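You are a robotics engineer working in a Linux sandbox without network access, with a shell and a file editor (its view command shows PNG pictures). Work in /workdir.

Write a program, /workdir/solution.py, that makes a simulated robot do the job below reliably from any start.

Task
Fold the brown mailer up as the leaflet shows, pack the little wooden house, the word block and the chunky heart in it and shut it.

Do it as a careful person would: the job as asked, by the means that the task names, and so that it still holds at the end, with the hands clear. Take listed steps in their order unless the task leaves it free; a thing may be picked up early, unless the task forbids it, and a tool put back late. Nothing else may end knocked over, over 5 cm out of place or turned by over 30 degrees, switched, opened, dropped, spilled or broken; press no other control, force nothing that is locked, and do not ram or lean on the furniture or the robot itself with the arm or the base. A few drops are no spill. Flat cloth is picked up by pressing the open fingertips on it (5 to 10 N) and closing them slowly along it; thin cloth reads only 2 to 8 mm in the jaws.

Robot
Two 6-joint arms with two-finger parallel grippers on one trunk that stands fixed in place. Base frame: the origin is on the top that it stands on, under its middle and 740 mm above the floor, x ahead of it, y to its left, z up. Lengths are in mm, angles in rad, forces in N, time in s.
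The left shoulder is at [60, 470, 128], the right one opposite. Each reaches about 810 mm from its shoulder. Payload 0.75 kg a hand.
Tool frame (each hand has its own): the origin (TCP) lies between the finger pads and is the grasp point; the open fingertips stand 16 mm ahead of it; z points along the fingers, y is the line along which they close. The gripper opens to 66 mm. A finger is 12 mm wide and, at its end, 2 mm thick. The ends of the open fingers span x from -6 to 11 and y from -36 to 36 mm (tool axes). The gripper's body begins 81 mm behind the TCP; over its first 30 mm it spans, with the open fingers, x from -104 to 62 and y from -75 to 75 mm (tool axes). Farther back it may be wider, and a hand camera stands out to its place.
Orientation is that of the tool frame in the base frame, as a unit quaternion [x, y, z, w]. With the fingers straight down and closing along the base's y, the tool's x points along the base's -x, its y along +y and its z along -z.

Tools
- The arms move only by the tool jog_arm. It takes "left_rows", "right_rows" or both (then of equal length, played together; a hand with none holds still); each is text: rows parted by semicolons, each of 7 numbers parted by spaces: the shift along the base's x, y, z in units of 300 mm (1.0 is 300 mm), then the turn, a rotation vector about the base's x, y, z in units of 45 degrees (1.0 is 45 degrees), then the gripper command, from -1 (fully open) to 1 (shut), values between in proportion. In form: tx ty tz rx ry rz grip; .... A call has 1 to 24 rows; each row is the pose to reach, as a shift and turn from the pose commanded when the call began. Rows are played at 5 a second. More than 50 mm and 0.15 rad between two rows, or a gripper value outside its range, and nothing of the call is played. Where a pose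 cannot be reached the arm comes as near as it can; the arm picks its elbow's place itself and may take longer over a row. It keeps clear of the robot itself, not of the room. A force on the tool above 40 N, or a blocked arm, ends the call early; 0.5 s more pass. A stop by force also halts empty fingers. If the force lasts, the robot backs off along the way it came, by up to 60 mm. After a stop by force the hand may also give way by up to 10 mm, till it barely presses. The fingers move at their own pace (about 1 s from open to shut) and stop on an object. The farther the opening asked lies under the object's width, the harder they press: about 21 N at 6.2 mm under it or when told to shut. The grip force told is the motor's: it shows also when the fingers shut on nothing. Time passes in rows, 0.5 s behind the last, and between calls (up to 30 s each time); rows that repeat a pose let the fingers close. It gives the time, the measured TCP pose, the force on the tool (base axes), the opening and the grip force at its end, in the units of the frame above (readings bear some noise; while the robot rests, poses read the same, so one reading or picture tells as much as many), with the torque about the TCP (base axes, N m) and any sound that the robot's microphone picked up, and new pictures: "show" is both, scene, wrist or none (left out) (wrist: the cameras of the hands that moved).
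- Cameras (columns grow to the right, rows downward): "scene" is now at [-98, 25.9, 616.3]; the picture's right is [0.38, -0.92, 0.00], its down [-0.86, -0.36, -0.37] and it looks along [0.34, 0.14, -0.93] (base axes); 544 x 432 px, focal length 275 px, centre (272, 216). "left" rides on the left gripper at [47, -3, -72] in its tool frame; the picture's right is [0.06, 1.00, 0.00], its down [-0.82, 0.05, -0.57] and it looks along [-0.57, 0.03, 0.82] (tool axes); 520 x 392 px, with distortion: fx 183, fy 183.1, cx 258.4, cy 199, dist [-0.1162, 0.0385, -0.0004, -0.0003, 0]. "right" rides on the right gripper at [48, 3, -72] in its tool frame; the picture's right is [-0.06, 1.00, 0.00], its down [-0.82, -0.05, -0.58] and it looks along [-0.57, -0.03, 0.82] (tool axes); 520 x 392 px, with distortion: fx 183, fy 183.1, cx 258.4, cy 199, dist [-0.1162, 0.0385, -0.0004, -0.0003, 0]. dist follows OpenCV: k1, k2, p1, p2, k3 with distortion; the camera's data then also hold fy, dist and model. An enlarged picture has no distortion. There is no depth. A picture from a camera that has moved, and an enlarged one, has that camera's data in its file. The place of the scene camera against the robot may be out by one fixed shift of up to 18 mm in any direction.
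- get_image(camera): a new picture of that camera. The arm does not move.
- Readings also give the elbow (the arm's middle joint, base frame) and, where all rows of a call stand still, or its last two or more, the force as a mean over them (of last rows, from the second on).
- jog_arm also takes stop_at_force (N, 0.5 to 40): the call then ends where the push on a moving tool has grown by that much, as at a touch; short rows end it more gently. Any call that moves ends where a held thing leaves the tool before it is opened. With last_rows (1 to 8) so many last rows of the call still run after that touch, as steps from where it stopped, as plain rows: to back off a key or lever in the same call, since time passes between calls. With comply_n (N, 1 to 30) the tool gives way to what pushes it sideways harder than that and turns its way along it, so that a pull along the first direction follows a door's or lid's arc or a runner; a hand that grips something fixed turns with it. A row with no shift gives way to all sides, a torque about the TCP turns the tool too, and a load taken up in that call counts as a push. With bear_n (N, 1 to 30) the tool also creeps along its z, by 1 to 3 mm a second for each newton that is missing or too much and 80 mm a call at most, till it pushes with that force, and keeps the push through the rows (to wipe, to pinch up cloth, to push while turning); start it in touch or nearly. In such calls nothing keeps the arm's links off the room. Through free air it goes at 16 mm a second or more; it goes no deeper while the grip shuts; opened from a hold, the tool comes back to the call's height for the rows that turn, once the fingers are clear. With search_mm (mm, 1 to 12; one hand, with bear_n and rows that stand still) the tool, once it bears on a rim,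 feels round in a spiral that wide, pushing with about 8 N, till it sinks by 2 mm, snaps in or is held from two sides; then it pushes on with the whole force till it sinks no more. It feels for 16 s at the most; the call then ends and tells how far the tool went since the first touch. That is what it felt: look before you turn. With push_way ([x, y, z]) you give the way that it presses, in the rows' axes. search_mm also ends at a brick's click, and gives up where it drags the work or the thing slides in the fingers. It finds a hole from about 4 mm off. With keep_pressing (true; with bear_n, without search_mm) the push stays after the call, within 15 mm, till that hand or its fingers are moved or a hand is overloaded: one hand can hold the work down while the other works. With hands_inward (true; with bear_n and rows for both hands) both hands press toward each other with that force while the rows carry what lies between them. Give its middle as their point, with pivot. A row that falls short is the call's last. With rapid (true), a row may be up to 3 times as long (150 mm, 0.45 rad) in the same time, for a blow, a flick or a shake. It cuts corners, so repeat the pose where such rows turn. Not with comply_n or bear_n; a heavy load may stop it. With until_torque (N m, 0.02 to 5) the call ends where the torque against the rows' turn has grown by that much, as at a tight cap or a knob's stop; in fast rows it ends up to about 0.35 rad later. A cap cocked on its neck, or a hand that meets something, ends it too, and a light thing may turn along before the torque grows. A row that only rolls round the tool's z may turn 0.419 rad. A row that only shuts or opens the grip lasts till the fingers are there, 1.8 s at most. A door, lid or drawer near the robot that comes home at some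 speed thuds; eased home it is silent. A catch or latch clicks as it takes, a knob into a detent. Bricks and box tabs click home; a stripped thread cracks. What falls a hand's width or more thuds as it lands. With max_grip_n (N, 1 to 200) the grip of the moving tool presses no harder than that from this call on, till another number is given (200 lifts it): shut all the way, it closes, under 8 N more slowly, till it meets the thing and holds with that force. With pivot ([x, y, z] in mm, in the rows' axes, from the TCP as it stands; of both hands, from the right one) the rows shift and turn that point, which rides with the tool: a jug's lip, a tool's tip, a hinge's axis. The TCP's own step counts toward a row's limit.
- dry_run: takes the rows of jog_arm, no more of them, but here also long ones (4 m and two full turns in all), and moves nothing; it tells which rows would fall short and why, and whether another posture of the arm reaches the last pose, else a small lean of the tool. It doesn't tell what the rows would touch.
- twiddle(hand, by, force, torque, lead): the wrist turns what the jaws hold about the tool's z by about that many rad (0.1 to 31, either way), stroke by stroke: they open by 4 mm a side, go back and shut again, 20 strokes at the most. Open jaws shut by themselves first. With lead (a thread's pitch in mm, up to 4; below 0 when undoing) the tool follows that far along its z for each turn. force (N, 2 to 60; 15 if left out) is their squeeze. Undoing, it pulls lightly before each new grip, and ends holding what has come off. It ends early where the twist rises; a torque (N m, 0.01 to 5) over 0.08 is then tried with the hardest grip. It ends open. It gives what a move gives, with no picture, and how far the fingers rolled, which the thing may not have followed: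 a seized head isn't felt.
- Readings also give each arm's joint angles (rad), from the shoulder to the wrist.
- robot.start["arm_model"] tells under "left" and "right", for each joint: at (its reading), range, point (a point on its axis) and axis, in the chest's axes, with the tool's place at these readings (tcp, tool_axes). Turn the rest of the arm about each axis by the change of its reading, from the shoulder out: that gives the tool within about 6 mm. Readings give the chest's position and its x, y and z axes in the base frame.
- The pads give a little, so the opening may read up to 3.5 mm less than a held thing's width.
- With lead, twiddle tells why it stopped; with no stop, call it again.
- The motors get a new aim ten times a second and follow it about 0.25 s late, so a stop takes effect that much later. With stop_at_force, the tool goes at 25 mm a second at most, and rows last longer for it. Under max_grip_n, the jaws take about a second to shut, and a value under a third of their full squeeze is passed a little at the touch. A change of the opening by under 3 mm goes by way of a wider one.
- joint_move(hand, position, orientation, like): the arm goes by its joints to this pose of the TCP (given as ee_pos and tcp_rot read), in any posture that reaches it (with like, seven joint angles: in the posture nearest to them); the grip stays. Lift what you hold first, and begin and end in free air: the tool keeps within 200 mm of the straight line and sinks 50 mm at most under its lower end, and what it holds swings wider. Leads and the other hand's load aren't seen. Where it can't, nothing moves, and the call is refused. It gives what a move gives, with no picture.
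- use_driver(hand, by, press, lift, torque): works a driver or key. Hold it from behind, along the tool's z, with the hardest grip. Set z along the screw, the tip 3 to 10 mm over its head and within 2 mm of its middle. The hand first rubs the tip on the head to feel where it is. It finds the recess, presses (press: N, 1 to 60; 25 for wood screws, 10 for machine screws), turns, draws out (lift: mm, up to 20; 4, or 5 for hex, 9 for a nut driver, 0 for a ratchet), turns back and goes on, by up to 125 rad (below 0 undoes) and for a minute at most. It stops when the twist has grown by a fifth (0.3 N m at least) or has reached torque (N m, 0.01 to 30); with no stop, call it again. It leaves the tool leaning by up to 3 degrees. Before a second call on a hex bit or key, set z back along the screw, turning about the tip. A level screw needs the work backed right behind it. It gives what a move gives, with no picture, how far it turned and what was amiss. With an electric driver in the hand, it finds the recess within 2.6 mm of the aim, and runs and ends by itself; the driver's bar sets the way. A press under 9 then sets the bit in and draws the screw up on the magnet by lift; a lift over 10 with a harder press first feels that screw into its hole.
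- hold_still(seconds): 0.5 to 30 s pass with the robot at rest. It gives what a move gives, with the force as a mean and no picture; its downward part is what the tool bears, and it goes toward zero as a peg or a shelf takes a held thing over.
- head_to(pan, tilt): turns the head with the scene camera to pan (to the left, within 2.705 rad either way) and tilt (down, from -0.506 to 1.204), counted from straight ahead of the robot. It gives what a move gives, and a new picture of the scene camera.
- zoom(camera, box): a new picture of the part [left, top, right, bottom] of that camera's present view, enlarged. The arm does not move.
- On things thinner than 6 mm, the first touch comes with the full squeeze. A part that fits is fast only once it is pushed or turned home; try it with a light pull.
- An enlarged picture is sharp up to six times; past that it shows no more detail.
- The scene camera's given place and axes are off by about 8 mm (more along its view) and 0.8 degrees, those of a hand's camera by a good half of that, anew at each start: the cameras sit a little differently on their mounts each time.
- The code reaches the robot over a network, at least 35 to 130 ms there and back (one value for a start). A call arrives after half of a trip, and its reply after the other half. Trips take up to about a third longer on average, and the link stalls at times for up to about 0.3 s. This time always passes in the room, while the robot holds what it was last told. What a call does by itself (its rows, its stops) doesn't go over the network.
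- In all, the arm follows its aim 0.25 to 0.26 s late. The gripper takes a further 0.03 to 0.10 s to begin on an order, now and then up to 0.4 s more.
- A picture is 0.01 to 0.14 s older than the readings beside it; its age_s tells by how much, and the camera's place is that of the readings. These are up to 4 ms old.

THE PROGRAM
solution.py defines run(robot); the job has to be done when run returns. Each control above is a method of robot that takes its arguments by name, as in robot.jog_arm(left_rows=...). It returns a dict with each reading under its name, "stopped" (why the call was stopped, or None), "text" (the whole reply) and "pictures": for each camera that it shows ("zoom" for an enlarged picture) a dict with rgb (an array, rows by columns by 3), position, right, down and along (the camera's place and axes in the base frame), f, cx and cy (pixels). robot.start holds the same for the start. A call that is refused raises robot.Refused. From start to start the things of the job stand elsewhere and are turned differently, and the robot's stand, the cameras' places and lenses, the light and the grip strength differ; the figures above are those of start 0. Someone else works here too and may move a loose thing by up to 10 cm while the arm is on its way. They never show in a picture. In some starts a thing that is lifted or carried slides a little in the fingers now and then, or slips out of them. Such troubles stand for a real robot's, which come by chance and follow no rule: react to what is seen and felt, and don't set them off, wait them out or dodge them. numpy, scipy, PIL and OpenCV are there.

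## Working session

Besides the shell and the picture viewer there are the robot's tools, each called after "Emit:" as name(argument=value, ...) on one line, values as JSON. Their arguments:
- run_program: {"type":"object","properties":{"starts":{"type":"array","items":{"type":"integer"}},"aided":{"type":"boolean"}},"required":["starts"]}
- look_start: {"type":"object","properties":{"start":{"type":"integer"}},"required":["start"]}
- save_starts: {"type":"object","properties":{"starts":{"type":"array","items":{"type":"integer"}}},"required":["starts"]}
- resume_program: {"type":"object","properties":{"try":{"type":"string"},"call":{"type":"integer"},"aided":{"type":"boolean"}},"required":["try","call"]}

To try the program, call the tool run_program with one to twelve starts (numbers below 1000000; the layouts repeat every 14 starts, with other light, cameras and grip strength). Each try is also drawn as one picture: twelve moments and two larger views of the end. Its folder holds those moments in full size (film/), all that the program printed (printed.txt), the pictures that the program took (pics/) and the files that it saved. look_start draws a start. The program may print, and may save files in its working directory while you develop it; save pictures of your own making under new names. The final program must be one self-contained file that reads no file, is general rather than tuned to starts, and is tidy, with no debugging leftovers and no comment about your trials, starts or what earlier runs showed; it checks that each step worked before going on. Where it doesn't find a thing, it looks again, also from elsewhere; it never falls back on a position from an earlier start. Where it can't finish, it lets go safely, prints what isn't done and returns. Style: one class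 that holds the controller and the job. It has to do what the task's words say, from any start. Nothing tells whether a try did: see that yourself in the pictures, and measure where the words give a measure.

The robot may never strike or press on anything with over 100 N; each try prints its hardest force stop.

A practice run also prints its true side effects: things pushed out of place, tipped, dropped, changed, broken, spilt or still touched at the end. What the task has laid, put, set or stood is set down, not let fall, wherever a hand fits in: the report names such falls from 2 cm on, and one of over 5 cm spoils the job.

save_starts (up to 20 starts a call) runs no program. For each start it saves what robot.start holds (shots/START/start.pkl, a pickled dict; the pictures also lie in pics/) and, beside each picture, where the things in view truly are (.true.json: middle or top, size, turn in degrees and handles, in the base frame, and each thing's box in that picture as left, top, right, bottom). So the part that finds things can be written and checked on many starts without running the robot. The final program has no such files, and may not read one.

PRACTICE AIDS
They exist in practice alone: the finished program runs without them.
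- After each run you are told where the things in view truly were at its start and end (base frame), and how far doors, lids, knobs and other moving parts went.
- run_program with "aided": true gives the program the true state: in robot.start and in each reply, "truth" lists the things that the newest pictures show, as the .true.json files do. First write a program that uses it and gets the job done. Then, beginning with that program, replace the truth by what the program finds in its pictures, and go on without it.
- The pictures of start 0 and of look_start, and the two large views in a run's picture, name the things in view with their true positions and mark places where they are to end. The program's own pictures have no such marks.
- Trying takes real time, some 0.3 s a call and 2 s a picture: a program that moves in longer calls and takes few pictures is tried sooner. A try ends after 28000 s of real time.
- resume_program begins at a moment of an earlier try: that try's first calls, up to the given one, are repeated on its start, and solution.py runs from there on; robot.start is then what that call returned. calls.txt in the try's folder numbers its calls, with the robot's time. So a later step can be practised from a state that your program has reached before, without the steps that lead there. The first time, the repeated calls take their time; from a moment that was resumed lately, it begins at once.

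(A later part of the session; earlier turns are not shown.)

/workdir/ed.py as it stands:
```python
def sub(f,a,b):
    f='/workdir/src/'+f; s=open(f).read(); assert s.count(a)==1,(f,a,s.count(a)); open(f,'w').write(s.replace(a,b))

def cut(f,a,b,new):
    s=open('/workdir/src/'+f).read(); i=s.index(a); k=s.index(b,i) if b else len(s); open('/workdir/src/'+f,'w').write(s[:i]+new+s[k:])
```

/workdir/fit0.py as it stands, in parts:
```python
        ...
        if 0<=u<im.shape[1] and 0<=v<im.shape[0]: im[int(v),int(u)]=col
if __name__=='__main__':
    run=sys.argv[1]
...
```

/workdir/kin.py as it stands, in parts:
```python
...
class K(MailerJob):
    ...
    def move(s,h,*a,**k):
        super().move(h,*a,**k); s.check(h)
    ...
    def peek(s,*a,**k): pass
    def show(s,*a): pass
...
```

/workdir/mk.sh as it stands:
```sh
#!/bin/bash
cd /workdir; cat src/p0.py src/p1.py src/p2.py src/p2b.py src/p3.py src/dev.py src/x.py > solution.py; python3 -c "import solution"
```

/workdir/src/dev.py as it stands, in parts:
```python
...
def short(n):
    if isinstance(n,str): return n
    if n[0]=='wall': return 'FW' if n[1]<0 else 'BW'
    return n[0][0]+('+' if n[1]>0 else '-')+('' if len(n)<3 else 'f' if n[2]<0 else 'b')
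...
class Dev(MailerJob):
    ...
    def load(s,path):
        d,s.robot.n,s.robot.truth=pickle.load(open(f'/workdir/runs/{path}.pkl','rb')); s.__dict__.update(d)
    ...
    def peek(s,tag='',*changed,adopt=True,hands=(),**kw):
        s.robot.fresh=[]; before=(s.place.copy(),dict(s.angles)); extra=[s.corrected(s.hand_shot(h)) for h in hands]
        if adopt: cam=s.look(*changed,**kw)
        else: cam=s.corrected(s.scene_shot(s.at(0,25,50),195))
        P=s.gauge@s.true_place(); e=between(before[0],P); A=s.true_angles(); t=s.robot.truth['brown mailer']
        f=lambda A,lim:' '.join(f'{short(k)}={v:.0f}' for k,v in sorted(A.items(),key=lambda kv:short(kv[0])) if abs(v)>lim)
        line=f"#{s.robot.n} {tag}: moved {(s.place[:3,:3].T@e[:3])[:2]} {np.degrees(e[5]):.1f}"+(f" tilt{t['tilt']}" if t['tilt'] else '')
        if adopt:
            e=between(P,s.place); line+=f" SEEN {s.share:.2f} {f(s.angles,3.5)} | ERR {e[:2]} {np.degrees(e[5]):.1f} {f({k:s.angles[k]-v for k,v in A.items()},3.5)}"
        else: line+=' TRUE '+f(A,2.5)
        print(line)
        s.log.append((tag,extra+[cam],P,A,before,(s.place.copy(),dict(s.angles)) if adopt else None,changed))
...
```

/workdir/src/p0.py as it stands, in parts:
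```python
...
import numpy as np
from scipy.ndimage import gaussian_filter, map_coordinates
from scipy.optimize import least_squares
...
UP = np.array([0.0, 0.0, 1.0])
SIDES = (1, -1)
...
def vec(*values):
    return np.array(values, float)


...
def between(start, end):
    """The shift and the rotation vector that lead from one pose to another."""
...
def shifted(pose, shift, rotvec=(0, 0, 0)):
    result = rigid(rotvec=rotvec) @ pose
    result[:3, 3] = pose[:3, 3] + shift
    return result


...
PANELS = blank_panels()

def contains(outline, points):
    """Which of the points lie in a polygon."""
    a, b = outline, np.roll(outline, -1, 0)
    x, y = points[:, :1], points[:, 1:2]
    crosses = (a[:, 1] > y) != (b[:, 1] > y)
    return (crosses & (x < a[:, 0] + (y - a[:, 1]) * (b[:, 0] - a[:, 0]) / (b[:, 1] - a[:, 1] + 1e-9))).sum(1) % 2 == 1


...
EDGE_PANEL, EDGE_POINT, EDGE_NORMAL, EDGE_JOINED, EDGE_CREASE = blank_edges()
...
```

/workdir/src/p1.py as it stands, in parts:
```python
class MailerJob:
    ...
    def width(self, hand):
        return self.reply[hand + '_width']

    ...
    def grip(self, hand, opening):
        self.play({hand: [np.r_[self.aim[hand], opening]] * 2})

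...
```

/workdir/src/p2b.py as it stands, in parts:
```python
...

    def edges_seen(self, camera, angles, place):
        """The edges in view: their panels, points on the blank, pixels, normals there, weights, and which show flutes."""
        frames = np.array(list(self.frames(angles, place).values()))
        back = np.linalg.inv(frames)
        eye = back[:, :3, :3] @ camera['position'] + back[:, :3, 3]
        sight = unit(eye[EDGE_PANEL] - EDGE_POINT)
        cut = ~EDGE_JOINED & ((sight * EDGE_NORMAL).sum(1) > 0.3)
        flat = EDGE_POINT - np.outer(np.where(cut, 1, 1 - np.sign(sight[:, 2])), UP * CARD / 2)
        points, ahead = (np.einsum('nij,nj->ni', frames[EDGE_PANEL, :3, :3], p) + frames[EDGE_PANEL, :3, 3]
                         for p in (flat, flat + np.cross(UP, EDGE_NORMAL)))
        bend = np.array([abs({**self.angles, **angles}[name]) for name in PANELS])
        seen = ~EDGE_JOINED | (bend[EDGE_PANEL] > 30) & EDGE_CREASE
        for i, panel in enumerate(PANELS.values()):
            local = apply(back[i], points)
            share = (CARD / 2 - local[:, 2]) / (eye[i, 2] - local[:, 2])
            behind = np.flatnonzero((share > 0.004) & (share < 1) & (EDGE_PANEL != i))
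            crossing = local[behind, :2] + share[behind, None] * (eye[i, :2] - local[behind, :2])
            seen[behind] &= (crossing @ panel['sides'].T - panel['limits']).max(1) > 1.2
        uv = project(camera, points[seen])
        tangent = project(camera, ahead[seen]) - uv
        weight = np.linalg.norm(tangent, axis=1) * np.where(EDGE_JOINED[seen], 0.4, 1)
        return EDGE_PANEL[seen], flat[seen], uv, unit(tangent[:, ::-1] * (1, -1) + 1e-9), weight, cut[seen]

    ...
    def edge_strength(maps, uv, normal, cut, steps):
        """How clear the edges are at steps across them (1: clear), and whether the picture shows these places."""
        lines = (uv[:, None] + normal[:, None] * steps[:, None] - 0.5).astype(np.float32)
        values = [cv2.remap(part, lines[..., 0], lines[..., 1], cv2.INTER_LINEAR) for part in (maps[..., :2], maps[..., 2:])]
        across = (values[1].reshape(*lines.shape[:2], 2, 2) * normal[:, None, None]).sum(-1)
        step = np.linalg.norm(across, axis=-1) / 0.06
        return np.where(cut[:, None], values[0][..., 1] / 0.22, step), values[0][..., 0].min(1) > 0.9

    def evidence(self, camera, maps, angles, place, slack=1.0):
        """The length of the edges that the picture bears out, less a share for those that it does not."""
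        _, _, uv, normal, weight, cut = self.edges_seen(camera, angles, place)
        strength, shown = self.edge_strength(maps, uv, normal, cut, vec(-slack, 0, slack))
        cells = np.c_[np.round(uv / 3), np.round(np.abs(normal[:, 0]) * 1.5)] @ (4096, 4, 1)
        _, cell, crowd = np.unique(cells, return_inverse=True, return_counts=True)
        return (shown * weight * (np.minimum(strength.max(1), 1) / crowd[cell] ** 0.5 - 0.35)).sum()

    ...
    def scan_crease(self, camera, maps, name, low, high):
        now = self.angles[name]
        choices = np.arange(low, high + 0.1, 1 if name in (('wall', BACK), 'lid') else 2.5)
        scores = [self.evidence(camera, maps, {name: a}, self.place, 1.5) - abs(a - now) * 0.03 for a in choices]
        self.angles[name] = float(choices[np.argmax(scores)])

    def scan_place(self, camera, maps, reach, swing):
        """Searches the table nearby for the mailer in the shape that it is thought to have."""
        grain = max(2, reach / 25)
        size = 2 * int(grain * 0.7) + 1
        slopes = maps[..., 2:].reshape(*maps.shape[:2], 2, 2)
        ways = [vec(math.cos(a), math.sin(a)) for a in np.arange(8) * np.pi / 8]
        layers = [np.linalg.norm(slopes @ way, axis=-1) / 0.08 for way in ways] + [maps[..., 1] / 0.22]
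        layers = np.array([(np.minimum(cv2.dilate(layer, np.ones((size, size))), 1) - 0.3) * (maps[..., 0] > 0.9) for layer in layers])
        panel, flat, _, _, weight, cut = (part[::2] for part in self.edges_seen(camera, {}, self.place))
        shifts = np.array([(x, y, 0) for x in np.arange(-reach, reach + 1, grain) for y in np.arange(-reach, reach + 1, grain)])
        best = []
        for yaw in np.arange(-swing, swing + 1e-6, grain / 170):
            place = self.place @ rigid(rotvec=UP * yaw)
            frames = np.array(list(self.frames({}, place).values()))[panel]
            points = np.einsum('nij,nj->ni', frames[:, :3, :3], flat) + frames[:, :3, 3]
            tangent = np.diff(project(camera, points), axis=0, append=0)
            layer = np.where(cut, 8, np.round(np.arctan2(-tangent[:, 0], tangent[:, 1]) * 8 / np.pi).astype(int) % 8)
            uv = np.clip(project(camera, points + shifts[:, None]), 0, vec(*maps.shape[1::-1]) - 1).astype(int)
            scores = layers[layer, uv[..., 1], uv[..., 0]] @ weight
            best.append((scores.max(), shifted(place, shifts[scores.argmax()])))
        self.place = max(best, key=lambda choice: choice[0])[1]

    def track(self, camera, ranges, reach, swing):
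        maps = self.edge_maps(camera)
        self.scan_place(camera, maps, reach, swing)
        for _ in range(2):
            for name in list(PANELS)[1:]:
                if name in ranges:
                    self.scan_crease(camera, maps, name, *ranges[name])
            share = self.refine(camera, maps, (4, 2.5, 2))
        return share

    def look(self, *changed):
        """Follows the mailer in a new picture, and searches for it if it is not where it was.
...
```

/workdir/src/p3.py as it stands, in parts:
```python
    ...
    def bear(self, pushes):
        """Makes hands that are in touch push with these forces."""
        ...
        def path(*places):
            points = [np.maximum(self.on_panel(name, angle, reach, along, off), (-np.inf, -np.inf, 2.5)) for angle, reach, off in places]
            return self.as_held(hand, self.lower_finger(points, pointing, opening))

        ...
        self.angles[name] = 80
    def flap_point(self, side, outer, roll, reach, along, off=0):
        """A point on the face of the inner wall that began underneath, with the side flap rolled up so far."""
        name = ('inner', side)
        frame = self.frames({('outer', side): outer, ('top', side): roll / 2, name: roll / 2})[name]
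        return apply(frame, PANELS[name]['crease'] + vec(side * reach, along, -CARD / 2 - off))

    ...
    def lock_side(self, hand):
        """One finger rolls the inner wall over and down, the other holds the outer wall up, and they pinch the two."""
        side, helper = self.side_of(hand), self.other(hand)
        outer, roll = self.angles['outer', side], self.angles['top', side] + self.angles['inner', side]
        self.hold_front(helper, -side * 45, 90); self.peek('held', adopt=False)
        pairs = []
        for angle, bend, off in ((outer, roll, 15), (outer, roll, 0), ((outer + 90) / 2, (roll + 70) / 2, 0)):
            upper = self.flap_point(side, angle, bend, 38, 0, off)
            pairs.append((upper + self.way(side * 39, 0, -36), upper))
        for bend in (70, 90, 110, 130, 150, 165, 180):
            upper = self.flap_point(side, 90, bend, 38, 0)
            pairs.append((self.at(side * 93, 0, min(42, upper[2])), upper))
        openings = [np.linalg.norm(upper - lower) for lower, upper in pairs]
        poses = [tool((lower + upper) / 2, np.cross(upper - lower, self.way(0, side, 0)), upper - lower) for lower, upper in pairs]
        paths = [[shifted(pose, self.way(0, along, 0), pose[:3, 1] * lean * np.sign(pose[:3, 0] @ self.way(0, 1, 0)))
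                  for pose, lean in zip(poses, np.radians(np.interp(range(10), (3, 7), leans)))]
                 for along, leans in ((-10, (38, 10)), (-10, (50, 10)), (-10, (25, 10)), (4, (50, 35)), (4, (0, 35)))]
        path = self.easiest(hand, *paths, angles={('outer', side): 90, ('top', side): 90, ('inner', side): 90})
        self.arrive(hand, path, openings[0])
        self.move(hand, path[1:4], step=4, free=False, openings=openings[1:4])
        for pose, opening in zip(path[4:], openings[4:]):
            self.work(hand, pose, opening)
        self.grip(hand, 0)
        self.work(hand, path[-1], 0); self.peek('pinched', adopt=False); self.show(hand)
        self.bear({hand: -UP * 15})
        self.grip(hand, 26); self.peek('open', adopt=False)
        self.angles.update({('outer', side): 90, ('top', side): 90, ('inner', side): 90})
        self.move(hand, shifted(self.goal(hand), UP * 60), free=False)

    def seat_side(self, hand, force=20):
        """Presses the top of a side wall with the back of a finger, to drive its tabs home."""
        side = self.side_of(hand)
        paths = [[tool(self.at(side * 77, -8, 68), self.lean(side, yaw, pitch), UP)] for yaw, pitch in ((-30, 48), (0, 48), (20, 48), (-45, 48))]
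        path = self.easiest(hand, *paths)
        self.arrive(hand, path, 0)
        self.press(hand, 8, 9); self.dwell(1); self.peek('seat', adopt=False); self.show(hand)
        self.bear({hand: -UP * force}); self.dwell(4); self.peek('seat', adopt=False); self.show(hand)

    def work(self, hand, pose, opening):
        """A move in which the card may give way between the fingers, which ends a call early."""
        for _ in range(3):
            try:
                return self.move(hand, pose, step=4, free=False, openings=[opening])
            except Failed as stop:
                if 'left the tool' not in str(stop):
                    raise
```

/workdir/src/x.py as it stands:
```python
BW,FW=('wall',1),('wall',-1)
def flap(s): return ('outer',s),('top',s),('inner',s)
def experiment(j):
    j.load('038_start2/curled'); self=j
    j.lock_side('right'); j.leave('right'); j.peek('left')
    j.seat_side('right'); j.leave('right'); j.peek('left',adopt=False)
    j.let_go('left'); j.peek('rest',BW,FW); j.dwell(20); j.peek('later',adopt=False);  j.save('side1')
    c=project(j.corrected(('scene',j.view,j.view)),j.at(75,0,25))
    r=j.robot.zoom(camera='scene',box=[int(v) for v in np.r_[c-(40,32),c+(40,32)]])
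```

```bash
cd /workdir && cat > e_.py <<'EOF'
from ed import sub,cut
sub('p2b.py',"def edges_seen(self, camera, angles, place):","def edges_seen(self, camera, angles, place, without=()):")
sub('p2b.py',"""        for i, panel in enumerate(PANELS.values()):
            local""","""        for i, (name, panel) in enumerate(PANELS.items()):
            if name in without:
                seen &= EDGE_PANEL != i
                continue
            local""")
sub('p2b.py',"def evidence(self, camera, maps, angles, place, slack=1.0):","def evidence(self, camera, maps, angles, without=()):")
sub('p2b.py',"""self.edges_seen(camera, angles, place)
        strength, shown = self.edge_strength(maps, uv, normal, cut, vec(-slack, 0, slack))""","""self.edges_seen(camera, angles, self.place, without)
        strength, shown = self.edge_strength(maps, uv, normal, cut, vec(-1.3, 0, 1.3))""")
sub('p2b.py',"self.evidence(camera, maps, {name: a}, self.place, 1.5)","self.evidence(camera, maps, {name: a})")
sub('p2b.py',"    def scan_place(",'''    def scan_flap(self, camera, maps, side):
        """Finds first the outer wall of a side flap and then how far the rest is rolled."""
        names, outers = list(flap(side, 0, 0)), np.arange(0, 91, 1.5)
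        scores = np.array([self.evidence(camera, maps, flap(side, a, 0), names[1:]) for a in outers])
        peaks = sorted(np.flatnonzero(scores == maximum_filter(scores, 5)), key=lambda i: -scores[i])[:2]
        shapes = [flap(side, a, roll) for a in {*outers[peaks], 90} for roll in range(0, 181, 4)]
        self.angles.update(max(shapes, key=lambda shape: self.evidence(camera, maps, shape)))

    def scan_place(''')
sub('p2b.py',"""        for _ in range(2):
            for name in list(PANELS)[1:]:
                if name in ranges:
                    self.scan_crease""","""        for side in SIDES:
            if ('outer', side) in ranges:
                self.scan_flap(camera, maps, side)
        for _ in range(2):
            for name in list(PANELS)[1:]:
                if name in ranges and name not in {**flap(1, 0, 0), **flap(-1, 0, 0)}:
                    self.scan_crease""")
sub('p0.py',"gaussian_filter, map_coordinates","gaussian_filter, map_coordinates, maximum_filter")
sub('p0.py',"def contains(",'''def flap(side, outer, roll):
    """The angles of a side flap's three creases."""
    return {('outer', side): outer, ('top', side): roll / 2, ('inner', side): roll / 2}


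def contains(''')
sub('p3.py',"""        for bend in (70, 90, 110, 130, 150, 165, 180):
            upper = self.flap_point(side, 90, bend, 38, 0)""","""        for bend, reach in ((70, 38), (90, 38), (110, 40), (125, 43), (140, 46), (156, 47), (180, 43)):
            upper = self.flap_point(side, 90, bend, reach, 0)""")
cut('p3.py',"        for pose, opening in zip(path[4:], openings[4:]):","        self.grip(hand, 26)",'''        self.work(hand, path[4:9], openings[4:9]); self.peek('rolled', adopt=False); self.show(hand)
        for rise in (0, 3, 5):
            self.work(hand, [shifted(path[9], UP * rise)], [0])
            self.grip(hand, 0); self.peek('pinched', adopt=False); self.show(hand)
            if self.width(hand) < 10.5:
                break
        self.bear({hand: -UP * 15})
''')
cut('p3.py',"    def work(","    def flap_point(" if False else "    def seat_side(","") if False else None
s=open('src/p3.py').read(); i=s.index("    def work("); 
k=s.index("                    raise\n",i)+len("                    raise\n")
s=s[:i]+'''    def work(self, hand, path, openings):
        """Moves in which the card may give way between the fingers, which ends a call early."""
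        for pose, opening in zip(path, openings):
            for _ in range(3):
                try:
                    self.move(hand, pose, step=4, free=False, openings=[opening])
                    break
                except Failed as stop:
                    if 'left the tool' not in str(stop):
                        raise
'''+s[k:]
open('src/p3.py','w').write(s)
EOF
python3 e_.py; sed -i "s/^def flap(s).*//; s/j.peek('left')/j.peek('left',('outer',1))/" src/x.py; ./mk.sh; cat > trk.py <<'EOF'
"""trk.py RUN idx,idx [changed...]: re-runs the tracker on logged pictures, from the state believed then."""
import sys,time,pickle
from kin import *
def draw(j,cam,text='',z=1.5):
    im=cv2.resize(cam['rgb'][...,::-1].copy(),None,fx=z,fy=z,interpolation=cv2.INTER_CUBIC)
    _,_,uv,_,_,cut=j.edges_seen(cam,{},j.place)
    for p,c in zip(uv,cut): cv2.circle(im,tuple((p*z*16-8).astype(int)),14,(0,255,0) if c else (255,0,255),-1,cv2.LINE_AA,4)
    cv2.putText(im,text,(5,20),0,.6,(0,255,255),2); return im
def grid(ims,cols,out='v/a.png'):
    ims=ims+[ims[0]*0]*(-len(ims)%cols); cv2.imwrite(out,np.vstack([np.hstack(ims[i:i+cols]) for i in range(0,len(ims),cols)]))
def fmt(A,lim=2.5): return ' '.join(f'{short(k)}={v:.0f}' for k,v in sorted(A.items(),key=lambda kv:short(kv[0])) if abs(v)>lim)
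BY={short(n):n for n in PANELS}
if __name__=='__main__':
    L=pickle.load(open(f'runs/{sys.argv[1]}/log.pkl','rb')); j=K(); ims=[]
    if len(sys.argv)<3: print([(i,l[0]) for i,l in enumerate(L)]); sys.exit()
    for i in map(int,sys.argv[2].split(',')):
        tag,cams,P,A,before,after,changed=L[i]; j.place,j.angles=before[0],dict(before[1]); cam=cams[-1]
        j.scene_shot=lambda *a:cam; j.corrected=lambda c:c; t=time.time()
        try: j.look(*changed,*[BY[k] for k in sys.argv[3:]])
        except Failed as e: print(e)
        e=between(P,j.place)
        print(i,tag,f'{j.share:.2f} {time.time()-t:.1f}s',e[:2],f'{np.degrees(e[5]):.1f}','|',fmt(j.angles),'| err',fmt({k:j.angles[k]-v for k,v in A.items()}))
        ims.append(draw(j,cam,f'{i} {tag}'))
    grid(ims,2)
EOF
python3 trk.py 040_start2 3,7 o+
```

```text
3 left 0.92 2.5s [-0.1  0.2] 0.0 | BW=84 FW=88 e+b=87 e+f=86 e-b=87 e-f=89 i+=47 o+=52 t+=52 w-=-4 | err i+=7
7 rest 0.92 4.7s [-0.5 -0.2] 0.0 | BW=85 FW=81 e+b=86 e+f=87 e-b=87 e-f=89 i+=47 o+=53 t+=53 w-=-4 | err i+=7 t+=-4
```

Emit:
resume_program(try="038_start2", call=378, aided=true)

```text
start 2: the program ran to its end; ended at 1127 s after 26 calls; force stops 0; side effects: mailer front is still touched; picture: runs/041_start2/film.png
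truly, at the start (base frame, mm): brown mailer middle [222.0, -42.0, 2.0], turned 91.0 degrees; little wooden house middle [217.0, 343.0, 13.0], turned -102.0 degrees; brown mailer inside top [218.0, -42.0, 3.0], turned 91.0 degrees; word block middle [209.0, 264.0, 13.0], turned 169.0 degrees; chunky heart middle [225.0, 424.0, 13.0], turned -178.0 degrees; brown mailer front wall middle [303.0, -41.0, 2.0], turned to 0.0 degrees (shut 90.0, open 0.0); brown mailer right front ear middle [300.0, 70.0, 2.0], turned to -0.0 degrees (shut 90.0, open 0.0); brown mailer right outer wall middle [221.0, 78.0, 2.0], turned to -0.0 degrees (shut 90.0, open 0.0); brown mailer right wall top middle [220.0, 110.0, 2.0], turned to 0.0 degrees (shut 90.0, open 0.0); brown mailer right inner wall middle [220.0, 141.0, 2.0], turned to 0.0 degrees (shut 90.0, open 0.0); brown mailer left front ear middle [303.0, -151.0, 2.0], turned to -0.0 degrees (shut 90.0, open 0.0); brown mailer back wall middle [141.0, -43.0, 2.0], turned to -0.0 degrees (shut 90.0, open 0.0); brown mailer right back ear middle [141.0, 68.0, 2.0], turned to 0.0 degrees (shut 90.0, open 0.0); brown mailer left outer wall middle [224.0, -161.0, 2.0], turned to -0.0 degrees (shut 90.0, open 0.0); brown mailer left wall top middle [224.0, -193.0, 2.0], turned to 0.0 degrees (shut 90.0, open 0.0); brown mailer left back ear middle [144.0, -153.0, 2.0], turned to 0.0 degrees (shut 90.0, open 0.0)
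truly, at the end (base frame, mm): brown mailer middle [200.0, -15.0, 2.0], turned -81.0 degrees; little wooden house middle [217.0, 343.0, 13.0], turned -102.0 degrees; brown mailer inside top [204.0, -14.0, 3.0], turned -81.0 degrees; word block middle [209.0, 264.0, 13.0], turned 169.0 degrees; chunky heart middle [225.0, 424.0, 13.0], turned -178.0 degrees; brown mailer right inner wall middle [214.0, -98.0, 32.0], turned to 102.7 degrees (shut 90.0, open 0.0); brown mailer right outer wall middle [215.0, -105.0, 30.0], turned to 89.6 degrees (shut 90.0, open 0.0); brown mailer right front ear middle [185.0, -106.0, 29.0], turned to 89.5 degrees (shut 90.0, open 0.0); brown mailer right wall top middle [215.0, -101.0, 59.0], turned to 76.4 degrees (shut 90.0, open 0.0); brown mailer right back ear middle [246.0, -96.0, 30.0], turned to 89.4 degrees (shut 90.0, open 0.0); brown mailer left front ear middle [157.0, 67.0, 29.0], turned to 87.6 degrees (shut 90.0, open 0.0); brown mailer front wall middle [149.0, -23.0, 30.0], turned to 89.7 degrees (shut 90.0, open 0.0); brown mailer left back ear middle [217.0, 78.0, 31.0], turned to 86.3 degrees (shut 90.0, open 0.0); brown mailer left outer wall middle [181.0, 103.0, 2.0], turned to 0.8 degrees (shut 90.0, open 0.0); brown mailer right lid wing middle [276.0, -104.0, 110.0], turned to 0.8 degrees (shut 90.0, open 0.0); brown mailer back wall middle [254.0, -6.0, 30.0], turned to 85.5 degrees (shut 90.0, open 0.0)
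truly, parts that move: brown mailer front wall turns from 90 (shut) to 0 (open) degrees: 0 at the start, 0 to 89.7 on the way, 89.7 at the end; brown mailer right front ear turns from 90 (shut) to 0 (open) degrees: -0 at the start, -0 to 90 on the way, 89.5 at the end; brown mailer right outer wall turns from 90 (shut) to 0 (open) degrees: -0 at the start, -0 to 90.4 on the way, 89.6 at the end; brown mailer right wall top turns from 90 (shut) to 0 (open) degrees: 0 at the start, 0 to 98.2 on the way, 76.4 at the end; brown mailer right inner wall turns from 90 (shut) to 0 (open) degrees: 0 at the start, 0 to 110.5 on the way, 102.7 at the end; brown mailer left front ear turns from 90 (shut) to 0 (open) degrees: -0 at the start, -0 to 87.6 on the way, 87.6 at the end; brown mailer back wall turns from 90 (shut) to 0 (open) degrees: -0 at the start, -0 to 85.7 on the way, 85.5 at the end; brown mailer right back ear turns from 90 (shut) to 0 (open) degrees: 0 at the start, 0 to 90.2 on the way, 89.4 at the end
    easiest left *0.7/28 9.0/28 0.9/31 9.0/37 1.1/43 9.0/44
#388 held: moved [-2.6 -0.5] -0.2 TRUE BW=81 FW=89 e+b=87 e+f=86 e-b=86 e-f=88 w-=-5
    easiest right 9.0/-2:w+@9 *0.4/13
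    route right 4.94/36:i+@0 9.00/43:i+@0 9.00/42:i+@0 9.00/43:i+@0 9.00/43:i+@0 9.00/43:i+@0 9.00/43:i+@0 9.00/42:i+@0 9.00/36:i+@0
#398 rolled: moved [-4.8 -0. ] -0.3 TRUE BW=86 FW=90 e+b=90 e+f=90 e-b=86 e-f=88 i+=60 o+=90 t+=98
    r tip [77.8 -8.4 19.1] err [-0.6  1.6  1.5] F [-1.9  0.8  4.7] w 29.8 q [  75   15  110  -12   49 -110]
#401 pinched: moved [-4.7  0.2] -0.7 TRUE BW=86 FW=90 e+b=90 e+f=90 e-b=86 e-f=88 i+=110 o+=90 t+=70
    r tip [83.3 -8.6 19.2] err [-4.5  1.4  3.7] F [-10.7   2.    1.7] w 8.4 q [  74   13  112  -13   48 -110]
   >> 403 right hand out of reach, approached as far as the arm can: row 1 (row 1: the arm can't take that pose from this posture; short by 0.0 mm and 0.052 rad)
FAILED a pose was out of reach
#404 failed: moved [-4.7  0.2] -0.7 TRUE BW=86 FW=90 e+b=89 e+f=90 e-b=86 e-f=88 i+=103 o+=90 t+=76
    l tip [-49.8 -52.4  29.8] err [-5.   0.6 -0. ] F [ 0.6 -0.4  0.3] w 1.9 q [ 79  11 119   4  20  -3]
    r tip [83.3 -9.  18.9] err [0. 0. 0.] F [ 0.2 -0.5  0.4] w 25.7 q [  74   13  112  -12   47 -110]
```

```bash
cd /workdir; ls; wc -l src/*
```

```text
an.py
base.py
cal0.py
e.py
e2.py
e_.py
ed.py
fit0.py
fit_013_start1.pkl
fit_013_start15.pkl
fr0.py
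fr1.py
geo.py
kin.py
last.sh
lay.py
mk.sh
mont.py
pics
rect.py
runs
shots
solution.py
src
start0
t.py
trk.py
v
   70 src/dev.py
  191 src/p0.py
  197 src/p1.py
  174 src/p2.py
  164 src/p2b.py
  427 src/p3.py
    9 src/x.py
 1232 total
```

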